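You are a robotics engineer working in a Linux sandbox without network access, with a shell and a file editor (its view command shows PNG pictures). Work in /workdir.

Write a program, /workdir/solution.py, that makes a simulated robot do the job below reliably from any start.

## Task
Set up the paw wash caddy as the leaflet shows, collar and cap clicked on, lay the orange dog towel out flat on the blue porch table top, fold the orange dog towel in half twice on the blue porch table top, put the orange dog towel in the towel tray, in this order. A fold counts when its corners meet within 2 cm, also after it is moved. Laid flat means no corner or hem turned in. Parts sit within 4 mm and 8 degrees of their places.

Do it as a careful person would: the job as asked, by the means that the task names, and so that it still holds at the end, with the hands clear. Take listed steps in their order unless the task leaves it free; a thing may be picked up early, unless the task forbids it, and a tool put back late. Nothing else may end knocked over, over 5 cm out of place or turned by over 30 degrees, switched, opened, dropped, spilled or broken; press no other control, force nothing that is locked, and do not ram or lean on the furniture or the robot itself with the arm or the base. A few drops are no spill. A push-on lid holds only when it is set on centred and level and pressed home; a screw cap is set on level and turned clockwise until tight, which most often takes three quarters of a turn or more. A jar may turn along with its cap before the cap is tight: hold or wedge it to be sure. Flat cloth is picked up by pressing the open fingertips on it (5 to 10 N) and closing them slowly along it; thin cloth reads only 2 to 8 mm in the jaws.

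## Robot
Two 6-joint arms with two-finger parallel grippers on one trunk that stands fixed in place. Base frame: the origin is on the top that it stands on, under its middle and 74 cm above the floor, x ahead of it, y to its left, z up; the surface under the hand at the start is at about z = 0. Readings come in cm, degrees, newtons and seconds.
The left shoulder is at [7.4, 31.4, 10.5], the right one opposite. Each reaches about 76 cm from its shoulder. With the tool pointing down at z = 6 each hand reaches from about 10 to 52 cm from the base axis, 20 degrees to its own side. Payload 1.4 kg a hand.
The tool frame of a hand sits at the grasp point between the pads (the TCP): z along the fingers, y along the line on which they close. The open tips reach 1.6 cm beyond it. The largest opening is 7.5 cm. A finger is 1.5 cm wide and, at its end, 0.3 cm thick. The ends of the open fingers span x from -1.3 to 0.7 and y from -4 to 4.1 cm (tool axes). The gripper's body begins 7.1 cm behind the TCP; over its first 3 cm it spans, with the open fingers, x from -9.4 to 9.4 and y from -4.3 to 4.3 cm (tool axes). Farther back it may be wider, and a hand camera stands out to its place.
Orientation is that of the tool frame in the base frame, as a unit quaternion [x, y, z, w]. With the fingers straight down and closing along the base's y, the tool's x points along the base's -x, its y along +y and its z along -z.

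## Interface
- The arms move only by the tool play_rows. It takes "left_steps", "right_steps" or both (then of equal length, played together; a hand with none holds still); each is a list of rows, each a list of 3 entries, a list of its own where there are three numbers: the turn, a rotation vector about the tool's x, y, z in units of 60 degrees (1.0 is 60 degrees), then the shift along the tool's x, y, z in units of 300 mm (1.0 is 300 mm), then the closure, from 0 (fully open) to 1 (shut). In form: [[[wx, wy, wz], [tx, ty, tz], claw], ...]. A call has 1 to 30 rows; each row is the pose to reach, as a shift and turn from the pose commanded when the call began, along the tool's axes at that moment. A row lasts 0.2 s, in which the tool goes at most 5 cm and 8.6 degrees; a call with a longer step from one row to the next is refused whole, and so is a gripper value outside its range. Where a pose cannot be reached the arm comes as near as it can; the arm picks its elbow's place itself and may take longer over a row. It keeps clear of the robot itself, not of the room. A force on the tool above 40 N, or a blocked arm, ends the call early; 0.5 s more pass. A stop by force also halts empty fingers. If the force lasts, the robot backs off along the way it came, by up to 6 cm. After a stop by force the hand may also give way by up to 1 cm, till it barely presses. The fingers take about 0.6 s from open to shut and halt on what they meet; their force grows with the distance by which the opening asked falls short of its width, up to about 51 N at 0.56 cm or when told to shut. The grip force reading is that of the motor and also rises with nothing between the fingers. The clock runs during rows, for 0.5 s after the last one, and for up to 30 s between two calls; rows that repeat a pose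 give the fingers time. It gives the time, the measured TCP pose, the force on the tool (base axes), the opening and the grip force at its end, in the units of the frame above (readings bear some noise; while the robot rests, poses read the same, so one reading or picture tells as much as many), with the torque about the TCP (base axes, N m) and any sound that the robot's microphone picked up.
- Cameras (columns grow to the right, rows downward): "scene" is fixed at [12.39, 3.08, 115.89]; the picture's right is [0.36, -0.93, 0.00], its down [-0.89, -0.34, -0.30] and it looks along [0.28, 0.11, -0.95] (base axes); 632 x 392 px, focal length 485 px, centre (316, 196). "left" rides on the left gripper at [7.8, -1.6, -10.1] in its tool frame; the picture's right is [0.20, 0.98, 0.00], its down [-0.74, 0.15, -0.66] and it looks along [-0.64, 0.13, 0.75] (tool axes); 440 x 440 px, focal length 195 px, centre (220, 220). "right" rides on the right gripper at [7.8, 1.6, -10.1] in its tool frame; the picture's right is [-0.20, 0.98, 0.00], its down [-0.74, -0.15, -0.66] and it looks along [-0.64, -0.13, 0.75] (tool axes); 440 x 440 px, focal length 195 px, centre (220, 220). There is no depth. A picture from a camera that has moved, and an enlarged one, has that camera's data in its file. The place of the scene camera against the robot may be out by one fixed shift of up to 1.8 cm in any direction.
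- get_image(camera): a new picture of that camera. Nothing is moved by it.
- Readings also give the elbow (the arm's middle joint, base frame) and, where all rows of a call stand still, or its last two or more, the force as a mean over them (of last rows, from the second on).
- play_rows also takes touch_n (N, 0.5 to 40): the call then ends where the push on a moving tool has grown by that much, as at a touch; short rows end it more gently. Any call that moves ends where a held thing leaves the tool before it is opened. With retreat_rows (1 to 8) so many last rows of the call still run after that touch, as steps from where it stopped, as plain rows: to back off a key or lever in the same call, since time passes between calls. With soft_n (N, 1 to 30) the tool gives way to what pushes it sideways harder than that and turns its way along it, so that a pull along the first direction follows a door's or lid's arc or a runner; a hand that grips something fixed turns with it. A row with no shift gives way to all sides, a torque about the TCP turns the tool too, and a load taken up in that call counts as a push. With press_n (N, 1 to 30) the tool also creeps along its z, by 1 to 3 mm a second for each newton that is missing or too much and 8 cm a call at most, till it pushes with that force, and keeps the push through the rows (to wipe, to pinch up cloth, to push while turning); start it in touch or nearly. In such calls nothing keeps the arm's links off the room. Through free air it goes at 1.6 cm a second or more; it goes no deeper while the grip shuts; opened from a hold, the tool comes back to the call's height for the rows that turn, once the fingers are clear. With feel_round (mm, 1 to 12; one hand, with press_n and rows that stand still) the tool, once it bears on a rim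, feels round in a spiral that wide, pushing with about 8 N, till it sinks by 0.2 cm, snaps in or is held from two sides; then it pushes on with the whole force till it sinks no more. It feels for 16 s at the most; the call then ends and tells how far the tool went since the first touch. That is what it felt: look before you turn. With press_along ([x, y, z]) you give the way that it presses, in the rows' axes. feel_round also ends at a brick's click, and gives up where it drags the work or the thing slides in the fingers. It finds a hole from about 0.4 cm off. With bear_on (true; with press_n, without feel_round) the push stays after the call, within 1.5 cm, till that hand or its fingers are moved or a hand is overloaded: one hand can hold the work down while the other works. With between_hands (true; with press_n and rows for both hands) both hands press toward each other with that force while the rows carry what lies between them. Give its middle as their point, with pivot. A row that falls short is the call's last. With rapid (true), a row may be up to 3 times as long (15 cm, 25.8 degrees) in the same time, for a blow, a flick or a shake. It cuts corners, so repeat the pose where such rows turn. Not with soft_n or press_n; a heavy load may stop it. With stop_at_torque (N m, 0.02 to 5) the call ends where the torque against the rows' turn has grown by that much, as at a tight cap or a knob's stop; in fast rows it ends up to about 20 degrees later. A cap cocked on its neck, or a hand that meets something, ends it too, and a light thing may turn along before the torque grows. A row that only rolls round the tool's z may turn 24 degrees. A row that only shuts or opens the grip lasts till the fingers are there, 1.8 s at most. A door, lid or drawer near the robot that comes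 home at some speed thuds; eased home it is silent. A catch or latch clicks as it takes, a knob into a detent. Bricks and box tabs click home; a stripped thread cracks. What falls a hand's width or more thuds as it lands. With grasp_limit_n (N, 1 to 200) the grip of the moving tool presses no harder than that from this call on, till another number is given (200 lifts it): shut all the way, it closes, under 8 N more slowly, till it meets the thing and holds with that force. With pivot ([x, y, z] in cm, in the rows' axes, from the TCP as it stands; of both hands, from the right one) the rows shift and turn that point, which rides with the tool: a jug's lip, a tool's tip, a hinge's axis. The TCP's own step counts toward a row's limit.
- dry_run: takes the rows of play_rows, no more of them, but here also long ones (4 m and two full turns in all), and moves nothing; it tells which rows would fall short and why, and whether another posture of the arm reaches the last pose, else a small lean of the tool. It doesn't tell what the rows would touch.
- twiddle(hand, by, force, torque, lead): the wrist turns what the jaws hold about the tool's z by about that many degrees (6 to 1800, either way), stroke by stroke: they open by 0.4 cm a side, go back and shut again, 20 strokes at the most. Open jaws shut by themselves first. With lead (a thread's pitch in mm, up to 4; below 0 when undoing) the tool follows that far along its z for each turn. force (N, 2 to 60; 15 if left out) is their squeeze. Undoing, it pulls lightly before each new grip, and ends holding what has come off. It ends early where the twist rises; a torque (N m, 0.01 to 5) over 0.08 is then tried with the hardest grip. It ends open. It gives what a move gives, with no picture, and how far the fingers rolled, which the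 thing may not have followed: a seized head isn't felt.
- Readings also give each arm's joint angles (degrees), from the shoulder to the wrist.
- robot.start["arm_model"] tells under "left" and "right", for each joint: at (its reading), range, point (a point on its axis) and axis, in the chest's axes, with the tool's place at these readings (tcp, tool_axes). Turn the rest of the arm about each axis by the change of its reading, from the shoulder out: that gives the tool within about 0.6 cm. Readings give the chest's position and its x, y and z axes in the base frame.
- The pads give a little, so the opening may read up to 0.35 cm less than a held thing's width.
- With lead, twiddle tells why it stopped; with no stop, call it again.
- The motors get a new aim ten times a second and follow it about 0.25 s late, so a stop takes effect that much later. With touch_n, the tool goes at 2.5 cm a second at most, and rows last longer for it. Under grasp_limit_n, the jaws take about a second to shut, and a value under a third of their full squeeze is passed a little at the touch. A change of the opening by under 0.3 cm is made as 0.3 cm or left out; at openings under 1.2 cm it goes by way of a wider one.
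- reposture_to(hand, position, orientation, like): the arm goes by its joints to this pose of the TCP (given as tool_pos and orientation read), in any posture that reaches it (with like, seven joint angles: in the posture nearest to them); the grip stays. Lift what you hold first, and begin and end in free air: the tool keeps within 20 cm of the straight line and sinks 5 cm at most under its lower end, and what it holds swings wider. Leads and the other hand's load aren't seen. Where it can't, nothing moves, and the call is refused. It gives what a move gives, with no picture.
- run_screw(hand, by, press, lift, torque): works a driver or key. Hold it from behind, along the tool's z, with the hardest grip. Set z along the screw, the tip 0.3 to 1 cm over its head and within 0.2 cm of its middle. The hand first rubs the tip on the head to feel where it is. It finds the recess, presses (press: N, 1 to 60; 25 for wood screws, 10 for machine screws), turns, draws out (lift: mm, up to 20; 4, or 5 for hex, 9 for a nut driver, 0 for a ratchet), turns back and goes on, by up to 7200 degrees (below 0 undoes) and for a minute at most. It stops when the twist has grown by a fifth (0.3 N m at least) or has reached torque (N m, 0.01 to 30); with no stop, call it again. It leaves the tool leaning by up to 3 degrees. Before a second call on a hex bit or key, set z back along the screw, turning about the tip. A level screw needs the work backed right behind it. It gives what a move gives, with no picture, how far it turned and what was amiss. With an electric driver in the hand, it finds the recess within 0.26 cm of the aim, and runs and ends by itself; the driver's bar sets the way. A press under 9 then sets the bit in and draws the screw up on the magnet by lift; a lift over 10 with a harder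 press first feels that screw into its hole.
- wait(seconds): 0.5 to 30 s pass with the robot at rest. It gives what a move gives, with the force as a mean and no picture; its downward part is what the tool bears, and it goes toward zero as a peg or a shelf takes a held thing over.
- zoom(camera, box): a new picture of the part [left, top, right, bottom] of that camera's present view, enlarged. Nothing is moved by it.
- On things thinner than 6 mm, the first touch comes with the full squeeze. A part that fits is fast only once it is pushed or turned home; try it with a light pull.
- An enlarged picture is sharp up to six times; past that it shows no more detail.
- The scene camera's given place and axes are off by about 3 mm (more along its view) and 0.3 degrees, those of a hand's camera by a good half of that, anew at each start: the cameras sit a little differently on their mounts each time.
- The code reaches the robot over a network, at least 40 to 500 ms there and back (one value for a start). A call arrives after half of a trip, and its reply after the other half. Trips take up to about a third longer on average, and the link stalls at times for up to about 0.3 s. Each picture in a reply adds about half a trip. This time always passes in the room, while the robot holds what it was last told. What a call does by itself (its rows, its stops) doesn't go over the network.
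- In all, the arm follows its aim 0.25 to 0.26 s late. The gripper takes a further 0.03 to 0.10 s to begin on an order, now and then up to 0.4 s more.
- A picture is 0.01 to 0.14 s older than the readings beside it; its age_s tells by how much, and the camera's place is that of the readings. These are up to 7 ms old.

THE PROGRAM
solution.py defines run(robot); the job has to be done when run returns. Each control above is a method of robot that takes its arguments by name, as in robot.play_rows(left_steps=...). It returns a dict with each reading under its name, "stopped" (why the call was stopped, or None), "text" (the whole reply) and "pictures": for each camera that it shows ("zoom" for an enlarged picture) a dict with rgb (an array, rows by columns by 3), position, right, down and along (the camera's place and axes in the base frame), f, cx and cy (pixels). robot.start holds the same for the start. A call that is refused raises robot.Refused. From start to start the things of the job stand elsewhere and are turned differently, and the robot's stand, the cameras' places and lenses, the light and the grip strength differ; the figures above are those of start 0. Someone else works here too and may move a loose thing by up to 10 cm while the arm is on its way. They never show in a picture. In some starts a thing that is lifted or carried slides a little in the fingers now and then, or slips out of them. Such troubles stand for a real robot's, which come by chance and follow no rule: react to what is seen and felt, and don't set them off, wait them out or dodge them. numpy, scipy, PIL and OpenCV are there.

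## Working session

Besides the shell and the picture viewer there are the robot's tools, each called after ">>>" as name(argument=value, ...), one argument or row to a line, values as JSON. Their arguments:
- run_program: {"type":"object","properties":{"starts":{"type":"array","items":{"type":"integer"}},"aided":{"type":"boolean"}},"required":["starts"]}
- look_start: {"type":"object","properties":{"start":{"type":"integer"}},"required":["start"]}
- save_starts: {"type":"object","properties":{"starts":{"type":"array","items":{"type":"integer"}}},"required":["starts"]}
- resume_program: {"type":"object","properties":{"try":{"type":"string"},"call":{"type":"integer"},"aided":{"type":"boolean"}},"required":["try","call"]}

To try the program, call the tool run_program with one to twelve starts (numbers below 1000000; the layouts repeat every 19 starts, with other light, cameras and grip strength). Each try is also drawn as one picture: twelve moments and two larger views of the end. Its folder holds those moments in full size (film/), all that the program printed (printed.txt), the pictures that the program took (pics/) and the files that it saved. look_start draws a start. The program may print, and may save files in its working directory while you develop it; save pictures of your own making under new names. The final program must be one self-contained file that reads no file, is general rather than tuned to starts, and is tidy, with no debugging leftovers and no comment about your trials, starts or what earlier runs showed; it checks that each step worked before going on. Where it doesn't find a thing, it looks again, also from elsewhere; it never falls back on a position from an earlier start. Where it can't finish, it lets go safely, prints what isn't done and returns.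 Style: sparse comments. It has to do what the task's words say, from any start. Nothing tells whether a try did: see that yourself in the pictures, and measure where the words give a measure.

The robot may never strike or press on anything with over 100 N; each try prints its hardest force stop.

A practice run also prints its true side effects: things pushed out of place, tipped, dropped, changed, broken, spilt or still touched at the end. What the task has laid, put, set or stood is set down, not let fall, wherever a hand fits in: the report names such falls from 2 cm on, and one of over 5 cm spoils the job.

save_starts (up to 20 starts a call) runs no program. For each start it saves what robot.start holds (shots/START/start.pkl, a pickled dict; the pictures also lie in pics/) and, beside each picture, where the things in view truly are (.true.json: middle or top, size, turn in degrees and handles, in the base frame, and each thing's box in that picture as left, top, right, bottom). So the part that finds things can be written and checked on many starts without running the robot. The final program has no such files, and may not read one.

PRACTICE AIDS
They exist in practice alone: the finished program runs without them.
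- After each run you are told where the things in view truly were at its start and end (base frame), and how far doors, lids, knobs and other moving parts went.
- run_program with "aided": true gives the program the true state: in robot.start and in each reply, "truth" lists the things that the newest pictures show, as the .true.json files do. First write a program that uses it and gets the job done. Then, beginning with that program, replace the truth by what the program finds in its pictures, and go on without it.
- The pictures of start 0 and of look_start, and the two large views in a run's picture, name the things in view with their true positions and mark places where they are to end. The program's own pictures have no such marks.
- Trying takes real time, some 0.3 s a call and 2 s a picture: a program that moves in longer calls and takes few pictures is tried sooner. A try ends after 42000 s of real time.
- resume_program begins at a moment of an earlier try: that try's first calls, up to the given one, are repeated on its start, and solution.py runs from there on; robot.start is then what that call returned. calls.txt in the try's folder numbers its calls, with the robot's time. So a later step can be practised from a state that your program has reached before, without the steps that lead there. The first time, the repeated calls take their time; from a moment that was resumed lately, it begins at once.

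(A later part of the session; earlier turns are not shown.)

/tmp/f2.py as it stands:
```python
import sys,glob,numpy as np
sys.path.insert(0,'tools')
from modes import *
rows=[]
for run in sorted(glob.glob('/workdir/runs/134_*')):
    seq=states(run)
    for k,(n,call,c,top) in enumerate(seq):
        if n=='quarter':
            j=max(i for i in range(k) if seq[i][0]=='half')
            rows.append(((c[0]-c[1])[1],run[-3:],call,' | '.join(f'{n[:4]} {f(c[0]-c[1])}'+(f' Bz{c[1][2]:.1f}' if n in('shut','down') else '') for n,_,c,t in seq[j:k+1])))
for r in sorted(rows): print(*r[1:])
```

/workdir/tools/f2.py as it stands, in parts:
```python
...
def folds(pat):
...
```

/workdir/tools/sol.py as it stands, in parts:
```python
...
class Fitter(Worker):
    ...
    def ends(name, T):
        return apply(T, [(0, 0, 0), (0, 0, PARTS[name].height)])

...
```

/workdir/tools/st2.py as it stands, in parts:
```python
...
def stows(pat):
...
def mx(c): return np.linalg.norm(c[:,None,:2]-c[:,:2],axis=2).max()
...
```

```bash
cd /workdir && cat > tools/f3.py <<'E'
import sys; sys.path.insert(0,'/workdir/tools')
from f2 import *
OFF={'134':(-.35,.4),'142':(.05,-.4),'143':(-.4,.7),'144':(-.6,-.15),'145':(.05,-.3),'147':(.7,.15),'148':(.7,.55),'149':(0,-.65),'150':(-.65,.25),'151':(-.1,-.7),'152':(.55,-.65),'153':(-.15,.1)}
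R=[]
for o in folds('14[23]*'):
    H,G,Q=(o[k][:,:2] for k in('half','drag','quarter')); cs=o['corners']; off=np.array(OFF[o['run'][-3:]]); P=o['P']
    s0=cs[0][1]-off; ends=[c[1]-off-G[2:].mean(0) for c in cs[-3:]]; m=H[:2].mean(0); over=np.array([P['o0'],P['o1']])
    got=Q[:2].mean(0)-Q[2:].mean(0)
    r=got+over-(m-s0)*[1,-1]
    print(o['run'][-3:],o['call'],'AB',H[0]-H[1],'m-s0',m-s0,'out-s0',H[:2].max(0)-s0,'ends',*ends,'Cmv',(Q-G)[2:].mean(0),'got+over',got+over,'r',r,'r-end',r-ends[-1],'QAB',Q[0]-Q[1],'g',o['_grip'][0], 'hold',o['_holds'])
    R.append(np.r_[H[0]-H[1],m-s0,H[:2].max(0)-s0,ends[0],ends[1],ends[-1],got+over,r,r-ends[-1],Q[0]-Q[1]])
R=np.array(R); k=R[:,0]<1
np.set_printoptions(precision=2)
for n,x in (('all',R),('nohook',R[k])):
    print(n); print(np.nanmean(x,0).reshape(-1,2).T); print(np.nanstd(x,0).reshape(-1,2).T)
E
python3 tools/f3.py
```

```text
134 626 AB [-0.1 -1.4] m-s0 [-0.0 -0.9] out-s0 [+0.0 -0.2] ends [+0.1 +0.1] [-0.2 -0.1] [-0.1 +0.2] Cmv [+0.1 -0.4] got+over [+0.5 +1.3] r [+0.5 +0.4] r-end [+0.7 +0.2] QAB [-1.0 -1.6] g 0.55 hold [+3.2 +4.8]
142 560 AB [+1.3 -1.7] m-s0 [-1.1 -1.0] out-s0 [-0.5 -0.2] ends [+0.1 +0.1] [+0.2 +0.0] [+0.0 +0.2] Cmv [-0.1 +0.0] got+over [-0.9 +0.7] r [+0.3 -0.4] r-end [+0.3 -0.5] QAB [+1.9 -0.6] g 0.49 hold [+3.3 +4.6]
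142 796 AB [+2.5 -0.9] m-s0 [-0.5 +0.0] out-s0 [+0.8 +0.5] ends [+0.7 +0.1] [+0.7 +0.1] [+0.3 +0.2] Cmv [-0.1 -0.4] got+over [-0.1 -0.2] r [+0.4 -0.1] r-end [+0.1 -0.4] QAB [+2.4 -1.3] g 1.22 hold [+3.2 +4.6]
143 744 AB [+0.8 -0.8] m-s0 [-0.4 -0.3] out-s0 [+0.0 +0.1] ends [+0.4 -0.2] [+0.0 -0.0] [-0.0 +0.1] Cmv [+0.1 -0.0] got+over [-0.3 -0.1] r [+0.1 -0.4] r-end [+0.1 -0.5] QAB [+0.6 -0.5] g 0.62 hold [+3.3 +4.8]
144 664 AB [+0.1 -1.8] m-s0 [+0.5 -1.2] out-s0 [+0.5 -0.3] ends [+0.3 -0.0] [+0.4 +0.3] [+0.9 +0.2] Cmv [-0.1 +0.3] got+over [+1.5 +1.2] r [+1.0 +0.0] r-end [+0.2 -0.1] QAB [+0.2 -1.4] g 0.5 hold [+3.3 +4.9]
145 385 AB [+0.1 -1.9] m-s0 [+0.7 -1.3] out-s0 [+0.8 -0.3] ends [+0.4 -0.3] [+0.4 -0.5] [+0.6 -0.0] Cmv [+0.1 +0.1] got+over [+0.8 +1.2] r [+0.1 -0.1] r-end [-0.5 -0.1] QAB [+1.1 -1.1] g 0.52 hold [+3.2 +4.6]
145 653 AB [-0.1 -1.2] m-s0 [+0.1 -0.5] out-s0 [+0.2 +0.1] ends [+0.0 -0.1] [-0.1 -0.2] [+0.0 +0.2] Cmv [+0.0 +0.0] got+over [+0.5 +1.1] r [+0.4 +0.7] r-end [+0.4 +0.5] QAB [-0.4 -1.1] g 0.51 hold [+3.2 +4.5]
147 473 AB [+0.1 -1.2] m-s0 [-0.6 -0.4] out-s0 [-0.5 +0.2] ends [+0.1 -0.1] [+0.2 -0.1] [+0.5 -0.0] Cmv [+0.1 -0.2] got+over [-0.2 +0.5] r [+0.4 +0.1] r-end [-0.1 +0.1] QAB [+1.3 -1.1] g 0.61 hold [+3.3 +4.6]
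147 917 AB [+1.6 -1.9] m-s0 [-1.5 -0.9] out-s0 [-0.7 +0.0] ends [+0.0 -0.1] [+0.0 -0.0] [+0.0 +0.1] Cmv [+0.0 +0.1] got+over [-1.4 +0.9] r [+0.0 -0.0] r-end [-0.0 -0.1] QAB [+1.3 -1.1] g 0.48 hold [+3.3 +4.6]
148 494 AB [+0.1 -1.5] m-s0 [+0.3 -0.8] out-s0 [+0.3 +0.0] ends [+0.3 -0.1] [+0.2 -0.2] [+0.7 +0.0] Cmv [-0.1 +0.0] got+over [+1.5 +1.1] r [+1.2 +0.3] r-end [+0.5 +0.3] QAB [-0.3 -1.0] g 0.55 hold [+3.0 +4.9]
148 671 AB [+0.1 -1.4] m-s0 [+0.1 -0.8] out-s0 [+0.2 -0.1] ends [+0.2 -0.1] [+0.0 -0.0] [+0.3 -0.0] Cmv [+0.1 -0.1] got+over [+0.2 +1.1] r [+0.1 +0.3] r-end [-0.2 +0.4] QAB [+0.4 -1.1] g 0.48 hold [+3.1 +4.7]
148 877 AB [+0.1 -1.7] m-s0 [+0.8 -0.9] out-s0 [+0.8 -0.1] ends [+0.4 -0.2] [+0.3 -0.5] [+0.4 -0.0] Cmv [-0.0 -0.2] got+over [+1.3 +1.3] r [+0.5 +0.4] r-end [+0.1 +0.4] QAB [+0.0 -1.6] g 0.46 hold [+3.1 +4.8]
149 537 AB [+0.0 -2.0] m-s0 [-0.6 -1.3] out-s0 [-0.6 -0.3] ends [+0.1 +0.4] [+0.3 +0.4] [+0.0 +0.3] Cmv [+0.0 +0.1] got+over [-0.7 +0.6] r [-0.0 -0.8] r-end [-0.0 -1.1] QAB [+0.0 -0.6] g 0.53 hold [+3.3 +4.8]
149 732 AB [+0.1 -1.5] m-s0 [-0.5 -0.9] out-s0 [-0.5 -0.1] ends [+0.2 +0.1] [+0.0 -0.1] [+0.4 +0.2] Cmv [+0.2 +0.3] got+over [-1.2 +0.6] r [-0.7 -0.3] r-end [-1.2 -0.4] QAB [+0.8 -1.1] g 0.62 hold [+3.2 +4.9]
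149 969 AB [-0.6 -1.0] m-s0 [+0.1 -0.6] out-s0 [+0.4 -0.1] ends [+0.2 -0.1] [+0.5 -0.4] [+1.0 +0.1] Cmv [+0.5 -0.3] got+over [+1.0 +0.9] r [+1.0 +0.3] r-end [-0.1 +0.2] QAB [-1.1 -2.1] g 0.51 hold [+3.2 +4.9]
150 492 AB [+1.3 -1.0] m-s0 [-1.0 +0.0] out-s0 [-0.3 +0.5] ends [-0.1 +0.1] [-0.2 +0.5] [-0.5 +0.5] Cmv [+0.1 +0.2] got+over [-1.4 -1.5] r [-0.4 -1.4] r-end [+0.1 -1.9] QAB [+1.1 -0.5] g 1.03 hold [+3.2 +4.8]
150 773 AB [+1.5 -1.3] m-s0 [-1.2 -1.1] out-s0 [-0.5 -0.4] ends [-0.1 +0.2] [-0.3 -0.0] [-0.4 +0.4] Cmv [+0.0 -0.3] got+over [-1.6 +0.3] r [-0.4 -0.8] r-end [+0.1 -1.2] QAB [+0.9 -1.8] g 0.52 hold [+3.3 +4.8]
151 420 AB [+1.9 -1.6] m-s0 [+0.5 -1.0] out-s0 [+1.5 -0.2] ends [+0.7 -0.2] [+0.6 -0.4] [+1.0 +0.2] Cmv [+0.1 -0.3] got+over [+1.8 +1.7] r [+1.3 +0.7] r-end [+0.2 +0.5] QAB [+1.7 -0.5] g 0.51 hold [+3.2 +4.7]
151 655 AB [-0.1 -1.7] m-s0 [+0.5 -1.0] out-s0 [+0.5 -0.2] ends [+0.3 +0.1] [+0.0 -0.1] [+0.4 +0.4] Cmv [+0.2 -0.5] got+over [+1.5 +1.6] r [+1.0 +0.6] r-end [+0.5 +0.2] QAB [-0.7 -1.0] g 0.53 hold [+3.2 +4.7]
152 422 AB [+1.8 -1.8] m-s0 [+0.8 -1.2] out-s0 [+1.7 -0.3] ends [+0.5 +0.2] [+0.6 -0.2] [+0.7 +0.3] Cmv [+0.1 -0.1] got+over [+1.5 +2.1] r [+0.8 +0.9] r-end [+0.0 +0.6] QAB [+2.0 +0.4] g 0.51 hold [+3.2 +5.1]
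152 688 AB [-0.1 -1.6] m-s0 [+0.1 -1.0] out-s0 [+0.2 -0.2] ends [+0.6 +0.1] [+0.5 +0.2] [+0.7 +0.1] Cmv [+0.1 +0.0] got+over [+1.2 +1.5] r [+1.1 +0.5] r-end [+0.4 +0.4] QAB [-0.7 -0.8] g 0.62 hold [+3.2 +4.9]
153 474 AB [+0.2 -1.1] m-s0 [+0.0 -0.7] out-s0 [+0.1 -0.2] ends [+0.6 +0.2] [+0.6 +0.1] [+1.0 +0.5] Cmv [+0.2 -0.2] got+over [+1.3 +1.2] r [+1.3 +0.4] r-end [+0.3 -0.1] QAB [-0.3 -1.4] g 0.58 hold [+3.1 +4.9]
153 694 AB [-0.3 -1.8] m-s0 [+0.1 -1.1] out-s0 [+0.3 -0.2] ends [+0.4 +0.1] [+0.3 +0.1] [+0.4 +0.5] Cmv [-0.0 -0.5] got+over [+1.1 +1.5] r [+1.0 +0.3] r-end [+0.6 -0.2] QAB [+0.0 +0.2] g 0.56 hold [+3.1 +5.1]
all
[[+0.53 -0.12 +0.20 +0.29 +0.22 +0.37 +0.35 +0.47 +0.10 +0.49]
 [-1.47 -0.83 -0.09 +0.02 -0.05 +0.19 +0.90 +0.07 -0.12 -0.99]]
[[+0.83 +0.65 +0.62 +0.23 +0.29 +0.43 +1.09 +0.56 +0.38 +0.98]
 [+0.34 +0.37 +0.24 +0.16 +0.25 +0.17 +0.73 +0.54 +0.60 +0.57]]
nohook
[[+0.02 +0.07 +0.17 +0.30 +0.22 +0.46 +0.63 +0.56 +0.10 -0.01]
 [-1.48 -0.86 -0.12 -0.00 -0.08 +0.16 +1.04 +0.18 +0.02 -1.08]]
[[+0.28 +0.42 +0.42 +0.17 +0.23 +0.35 +0.82 +0.54 +0.45 +0.69]
 [+0.33 +0.30 +0.16 +0.17 +0.25 +0.17 +0.43 +0.38 +0.40 +0.51]]
```

```bash
cd /workdir && grep -n -A32 "TOWEL quarter" runs/143_start148/log.txt | cut -c1-220 | head -50; cat tools/st2.py | head -40
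```

```text
452:[519 t=879 r=2223] TOWEL quarter [[38.1, 0.6, 1.5], [38.4, 1.6, 2.3], [37.6, 0.9, 0.3], [38.0, 0.9, 0.9]] top 4.0
453-[519 t=879 r=2223]    A-B [-0.3 -1. ] D-C [0.4 0. ] B-C [0.8 0.7] A-D [ 0.1 -0.3] max 1.06
454-[519 t=879 r=2223] folded? [[25.2, 21.5], [39.3, 22.0], [39.1, 1.2], [24.8, 1.7]] [-0.83  0.46  0.07  0.68] 1.058 ledge 1.6
455-[519 t=879 r=2223] true? 4 [-0.2  -0.26] beyond 0.33 ledge 1.62
456-[519 t=879 r=2223] verdict True
457-[519 t=879 r=2223] AIMS [[39.33, 1.49, 0.0]]
458-[519 t=879 r=2224] travel right [37.05  0.69  6.75] height None room 4.5 2.0
459-[521 t=888 r=2231] travel right [41.12  0.71  9.21] height None room 3.3 2.0
460-[523 t=893 r=2236] travel right [41.17  1.5   9.22] height None room 7.3 2.0
461-[525 t=896 r=2239] travel right [40.9   2.27  9.22] height None room 6.8 2.0
462-[527 t=898 r=2241] travel right [40.35  2.88  9.22] height None room 6.8 2.0
463-[529 t=900 r=2244] travel right [43.69  5.14  7.43] height None room 5.4 2.0
464-[531 t=903 r=2248] travel right [36.45 -1.3  16.67] height 12 room 1.6 0.4
465-[532 t=909 r=2253] views quarter [(0, 55), (-90, 33), (-68, 33), (-45, 33), (-22, 33), (0, 33)] moved 0.0
466-[533 t=909 r=2254] moved? tray None 1.0
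467-[533 t=909 r=2254] travel right [37.7   2.54 10.6 ] height None room 2.5 2.0
468-[536 t=912 r=2258] corner right [39.13  1.23] [-0.3   0.28] tip [37.74  3.26  5.88]
469-[539 t=917 r=2272] holds [4.52 3.14]
470-[539 t=917 r=2272] share 1
471-[540 t=920 r=2295] shut [ 0.42 -1.25  0.75  0.88 36.1 ]
472-[541 t=922 r=2307] grip 0.86
473-[542 t=922 r=2310] TOWEL shut [[36.5, 3.1, 4.4], [36.8, 3.6, 5.4], [35.1, 3.7, 1.5], [35.6, 3.8, 1.6]] top 5.4
474-[543 t=926 r=2340] TOWEL hang [[31.8, 9.0, 27.7], [31.7, 9.0, 28.8], [31.6, 10.5, 24.8], [32.0, 10.5, 25.1]] top 28.8
475-[543 t=926 r=2340] opening 0.85
476-[545 t=939 r=2436] opening 0.84
477-[546 t=939 r=2441] TOWEL down [[35.5, -37.4, 6.7], [36.5, -38.0, 7.1], [35.2, -36.6, 3.4], [35.4, -37.0, 3.6]] top 7.1
478-[547 t=945 r=2479] release tilt 1.9963122488396927
479-[549 t=949 r=2491] travel left [30.   29.99 22.  ] height None room 10.8 2.0
480-[550 t=950 r=2492] travel right [ 21.43 -48.4   22.  ] height None room 10.5 2.0
481-[553 t=952 r=2496] travel right [ 39.3  -32.76  16.65] height None room 9.5 2.0
482-[555 t=956 r=2499] travel right [ 48.75 -26.73  16.68] height None room 9.5 2.0
483-[557 t=959 r=2502] travel right [ 21.43 -48.4   22.  ] height None room 10.3 2.0
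484-[558 t=963 r=2505] towel [[31.3, -40.0, 1.3], [32.7, -40.7, 2.2], [32.3, -38.3, 0.7], [31.3, -39.3, 0.9]] open 0.27 top 4.4
--
617:[724 t=1291 r=3419] TOWEL quarter [[39.7, 0.0, 0.9], [39.8, -0.2, 0.3], [38.7, 0.8, 2.6], [39.1, -0.3, 1.4]] top 3.5
618-[724 t=1291 r=3419]    A-B [-0.1  0.2] D-C [ 0.4 -1.1] B-C [ 1.1 -1. ] A-D [0.6 0.3] max 1.49
619-[724 t=1291 r=3419] folded? [[25.3, 19.6], [39.5, 20.9], [40.4, 0.2], [26.5, -0.8]] [-0.27  0.56 -0.02  0.24] 1.02 ledge 1.9
620-[724 t=1291 r=3419] true? 4 [-0.28 -0.28] beyond 0.39 ledge 1.89
621-[724 t=1291 r=3419] verdict True
622-[724 t=1291 r=3419] AIMS [[40.65, 0.52, 0.0]]
623-[724 t=1291 r=3419] travel right [42.39 -0.14  9.21] height None room 7.3 2.0
624-[726 t=1296 r=3424] travel right [42.39  0.64  9.22] height None room 6.3 2.0
625-[728 t=1298 r=3427] travel right [42.07  1.4   9.22] height None room 6.8 2.0
626-[730 t=1301 r=3430] travel right [41.48  1.97  9.22] height None room 6.8 2.0
627-[732 t=1304 r=3433] travel right [46.84  5.02  7.43] height None room 5.4 2.0
628-[734 t=1306 r=3437] travel right [37.57 -2.22 16.67] height 12 room 1.6 0.5
629-[735 t=1312 r=3442] views quarter [(-90, 33), (-68, 33), (-45, 33), (-22, 33), (0, 33)] moved 0.0
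630-[736 t=1312 r=3443] moved? tray None 1.0
631-[736 t=1312 r=3443] travel right [38.79  1.54 10.61] height None room 2.6 2.0
632-[739 t=1316 r=3447] corner right [40.37  0.24] [-1.03 -0.19] tip [38.68  1.99  5.47]
"""st2.py RUNGLOB: one line per stow"""
import sys,re,glob,ast,numpy as np
np.set_printoptions(suppress=True,precision=1,floatmode='fixed',linewidth=250,sign='+')
def stows(pat):
  out=[]
  for R in sorted(glob.glob('/workdir/runs/'+pat+'*')):
    order=[0,1,2,3]; cur=None; P={}
    for l in open(R+'/log.txt'):
        if 'PARAMS ' in l: P=ast.literal_eval(l.split('PARAMS')[1].strip())
        m=re.search(r'\[(\d+) .*TOWEL (\w+) (\[\[.*\]\])',l)
        if m:
            c=np.array(ast.literal_eval(m.group(3))); st=m.group(2)
            if st=='flat': order=[int(np.argmax((c-c.mean(0))[:,:2]@d)) for d in ([-1,1],[1,1],[1,-1],[-1,-1])]; cur=None
            if st=='quarter': cur=dict(run=R,call=int(m[1]),P=P)
            if cur is not None:
                cur[st]=c[order]
                if st=='tray': out.append(cur); cur=None
        if cur is not None:
            m=re.search(r'\] (holds|shut|corner right|grip|share) (.*)',l)
            if m: cur['_'+m[1].split()[0]]=np.array(re.findall(r'-?\d+\.?\d*',m[2]),float)
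  return out
def mx(c): return np.linalg.norm(c[:,None,:2]-c[:,:2],axis=2).max()
if __name__=='__main__':
  for o in sorted(stows(sys.argv[1]),key=lambda o:mx(o['tray'])):
    Q,S,H,T=o['quarter'],o['shut'],o['hang'],o['tray']
    co=o['_corner']; seen=co[:2]+co[2:4]
    print(o['run'][-12:-9],o['run'][-3:],o['call'],'d',o['P'].get('d4'),'tt %4.1f'%o['P'].get('tt',0),'C',Q[2,:2],'seen-C',seen-Q[2,:2],'A,B,D-C',*(Q[[0,1,3],:2]-Q[2,:2]),'zC',Q[2,2],'hold',o['_holds'],'tipz',o['_shut'][2],'g',o['_grip'][0],'zshut',S[[2,3,0,1],2],'%.1f>%.1f'%(mx(Q),mx(T)))
```

```bash
cd /workdir && cat > tools/st3.py <<'E'
import sys; sys.path.insert(0,'/workdir/tools')
from st2 import *
OFF={'134':(-.35,.4),'142':(.05,-.4),'143':(-.4,.7),'144':(-.6,-.15),'145':(.05,-.3),'147':(.7,.15),'148':(.7,.55),'149':(0,-.65),'150':(-.65,.25),'151':(-.1,-.7),'152':(.55,-.65),'153':(-.15,.1)}
X=[];Y=[]
for o in stows(sys.argv[1]):
    Q,S,H,D,T=(o[k] for k in('quarter','shut','hang','down','tray')); off=np.array(OFF[o['run'][-3:]]); rot=np.array([[0,1],[-1,0]])
    co=o['_corner']; seen=co[:2]+co[2:4]-off; p=seen+[-o['_holds'][1],o['_holds'][0]]-Q[2,:2]
    q=Q[[0,1,3],:2]-Q[2,:2]; t=(T[[0,1,3],:2]-T[2,:2])@rot; d=t-q
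    print(o['run'][-3:],o['call'],'p-C',p,'tt%2d'%o['P']['tt'],'Q',*q,'drift',*d,'zC %.1f'%T[2,2],'zs',S[[2,3,0,1],2],'down',((D[[0,1,3],:2]-D[2,:2])@rot-q).mean(0),'%.1f>%.1f'%(mx(Q),mx(T)))
    if mx(T)<4: X.append(np.r_[p,o['P']['tt'],q.ravel(),S[2,2]]); Y.append(np.r_[d.mean(0),d[1]-d[0]])
X,Y=np.array(X),np.array(Y)
np.set_printoptions(precision=2)
print(Y.mean(0),Y.std(0)); print(np.corrcoef(Y.T,X.T)[:4,4:])
E
python3 tools/st3.py '14[23]*'
```

```text
134 681 p-C [-3.7 +4.6] tt16 Q [-0.9 -0.3] [+0.1 +1.3] [-0.5 +0.3] drift [+0.2 -0.2] [+0.9 +0.1] [-0.1 -0.6] zC 1.3 zs [+1.7 +2.7 +4.2 +4.8] down [+0.7 -0.1] 1.9>2.5
142 585 p-C [-3.2 +4.6] tt14 Q [-0.7 -0.3] [-2.6 +0.3] [+0.2 +0.2] drift [-0.5 -0.9] [+0.0 -0.9] [+0.0 -1.2] zC 0.7 zs [+1.3 +3.3 +4.6 +4.3] down [+1.1 +0.2] 2.8>2.8
142 821 p-C [-3.1 +3.7] tt13 Q [+0.4 -1.9] [-2.0 -0.6] [+1.1 -0.2] drift [-0.1 +0.5] [+0.5 -0.8] [+0.0 +0.9] zC 0.7 zs [+1.0 +1.7 +3.5 +4.2] down [+0.1 +0.9] 3.1>3.3
144 690 p-C [-3.4 +5.0] tt23 Q [+0.4 +0.0] [+0.2 +1.4] [+0.0 +0.5] drift [-1.4 -0.7] [-0.2 -0.4] [-0.8 -0.3] zC 1.1 zs [+1.7 +3.0 +3.3 +4.8] down [+0.0 +0.1] 1.4>2.0
145 440 p-C [-4.0 +4.3] tt12 Q [+0.3 -0.2] [-0.8 +0.9] [+0.3 -0.1] drift [-0.2 -1.4] [-0.2 -1.0] [+0.3 -1.0] zC 0.8 zs [+1.3 +2.8 +3.1 +5.2] down [+0.2 +0.1] 1.6>1.9
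145 678 p-C [-4.2 +4.7] tt10 Q [-1.0 -0.5] [-0.6 +0.6] [-0.1 -0.2] drift [+0.5 -0.4] [+1.3 -0.4] [+0.7 +0.0] zC 0.7 zs [+1.4 +1.8 +4.9 +5.2] down [+0.6 -0.0] 1.2>1.6
147 524 p-C [-4.3 +4.4] tt22 Q [-0.5 -0.7] [-1.8 +0.4] [+0.0 +0.1] drift [-0.8 -0.1] [-0.6 -1.0] [-0.5 -0.3] zC 0.7 zs [+0.8 +1.7 +2.4 +5.3] down [+0.0 +0.3] 1.8>2.5
148 519 p-C [-2.6 +4.6] tt11 Q [+0.5 -0.3] [+0.8 +0.7] [+0.4 +0.0] drift [+1.2 -0.7] [+1.6 -0.3] [+0.6 -1.0] zC 0.7 zs [+1.5 +1.6 +4.4 +5.4] down [+0.3 +0.5] 1.1>2.4
148 724 p-C [-4.5 +4.4] tt10 Q [-0.7 -0.1] [-1.1 +1.0] [-0.1 +0.2] drift [-0.3 -1.9] [+0.2 -1.7] [+0.2 -1.2] zC 0.7 zs [+1.5 +2.0 +4.7 +4.7] down [-0.1 -0.8] 1.5>2.2
148 903 p-C [-3.0 +3.6] tt22 Q [+0.9 -0.5] [+0.9 +1.1] [+0.5 -0.2] drift [-0.6 -0.7] [-0.1 -0.7] [-0.5 -0.8] zC 0.7 zs [+1.1 +2.4 +4.3 +4.1] down [-0.2 +0.9] 1.6>1.7
149 563 p-C [-4.2 +4.5] tt21 Q [-2.0 -0.5] [-2.0 +0.1] [-0.2 +0.1] drift [+0.1 +0.0] [+0.1 -0.2] [+0.3 +0.1] zC 0.7 zs [+0.8 +1.9 +4.1 +4.7] down [+0.2 +0.1] 2.1>2.1
149 757 p-C [-4.5 +4.2] tt18 Q [-1.9 -0.7] [-2.7 +0.4] [-0.3 +0.1] drift [+0.4 -0.6] [+0.6 -0.3] [+0.3 -1.1] zC 0.8 zs [+1.4 +1.8 +2.2 +4.0] down [+0.4 -0.3] 2.7>2.4
149 995 p-C [-3.0 +4.4] tt19 Q [-0.6 -1.0] [+0.5 +1.1] [-0.1 -0.3] drift [-1.3 -0.2] [-0.5 +0.1] [-0.8 -0.7] zC 0.8 zs [+1.9 +3.9 +4.9 +4.4] down [+0.0 +0.5] 2.4>3.1
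150 798 p-C [-3.9 +2.7] tt23 Q [-2.1 -1.4] [-3.0 +0.4] [+0.0 +0.1] drift [-2.9 +0.5] [-2.3 +0.6] [-0.9 -0.5] zC 0.9 zs [+1.6 +3.0 +3.2 +2.7] down [+0.6 +0.2] 3.0>5.4
151 473 p-C [-1.2 +4.5] tt17 Q [+1.8 +0.7] [+0.1 +1.2] [+0.7 -0.4] drift [-2.4 -3.6] [-1.3 -2.6] [-2.3 -3.9] zC 0.8 zs [+1.6 +2.5 +2.5 +3.5] down [-4.6 +0.2] 1.9>4.6
151 708 p-C [-2.6 +5.3] tt19 Q [+0.1 +0.4] [+0.8 +1.4] [+0.1 +0.3] drift [-1.5 -0.9] [-0.7 -0.6] [-1.1 -1.0] zC 0.7 zs [+1.6 +1.9 +4.6 +5.4] down [+0.5 +0.3] 1.6>2.0
152 713 p-C [-3.3 +5.2] tt15 Q [+0.0 +0.8] [+0.7 +1.6] [-0.5 +0.6] drift [+1.0 +0.2] [+1.4 -0.2] [+0.2 -0.3] zC 0.7 zs [+0.9 +1.8 +4.4 +5.6] down [+0.9 -0.1] 1.7>2.6
153 527 p-C [-2.4 +4.1] tt16 Q [+0.1 -0.4] [+0.4 +1.0] [+0.3 -0.4] drift [-0.8 -0.8] [+0.1 +0.0] [-0.4 -1.0] zC 0.7 zs [+1.6 +2.0 +4.2 +4.6] down [+0.3 +0.6] 1.4>2.5
153 719 p-C [-3.3 +4.6] tt11 Q [+0.0 +0.9] [+0.0 +0.7] [+0.0 -0.1] drift [+0.1 -0.5] [+0.4 -0.0] [+0.1 +0.2] zC 0.7 zs [+1.3 +1.7 +3.9 +4.8] down [+0.7 +0.2] 1.0>0.8
[-0.01 -0.53 +0.52 +0.06] [+0.62 +0.44 +0.32 +0.51]
[[-0.23 +0.01 -0.63 -0.20 +0.09 -0.10 -0.21 -0.15 +0.05 -0.26]
 [+0.17 -0.00 +0.18 -0.09 -0.19 +0.05 -0.27 -0.02 -0.09 -0.28]
 [+0.48 +0.22 +0.13 +0.32 -0.03 +0.47 +0.40 +0.06 +0.04 +0.66]
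 [+0.22 +0.23 -0.11 +0.01 +0.48 +0.44 +0.57 -0.31 -0.10 +0.72]]
```

```bash
cd /workdir && grep -h "views \|no view" runs/14[23]*/log.txt | awk '{print $5,$NF}' | sort | uniq -c; grep -h "reply" runs/143*/log.txt | cut -d']' -f2- | cut -c1-110 | sed 's/[0-9.]\+/N/g' | sort | uniq -c | sort -rn | head -20; grep -h FAILED runs/143*/log.txt | cut -d']' -f2- | cut -c1-100| sed 's/[0-9.]\+/N/g' | sort | uniq -c | sort -rn
```

```text
     11 half_left 0.0
     11 half_right 0.0
     22 quarter 0.0
     19 tray 0.0
     23     reply play_rows None {'heard': 'snap'}
      3     reply play_rows stopped in row N (right hand): the held thing left the tool; the commanded pose is now the
      2     reply play_rows stopped in row N (right hand): the held thing left the tool; the commanded pose is now th
      1     reply play_rows stopped in row N (left hand): the held thing left the tool; the commanded pose is now the 
      6  FAILED the fingers missed the towel
      4  FAILED the towel slipped out of the fingers
      3  FAILED cap the place for the cap is not where it was
      3  FAILED cap the cap does not go in
      2  FAILED soap the soap does not go in
      2  FAILED play_rows was refused: row N steps farther than a row can; nothing moved
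      1  FAILED the right hand cannot reach [ N -N  N]
      1  FAILED the corner of the towel is not where it was
      1  FAILED liner the left hand cannot reach [N N N]
      1  FAILED cycle the fold has come undone
      1  FAILED cap the left hand was stopped on its way: stopped in row N (left hand): the held thing left 
      1  FAILED brush the left hand cannot reach [N N N]
      1  FAILED balm the left hand cannot reach [N N N]
```

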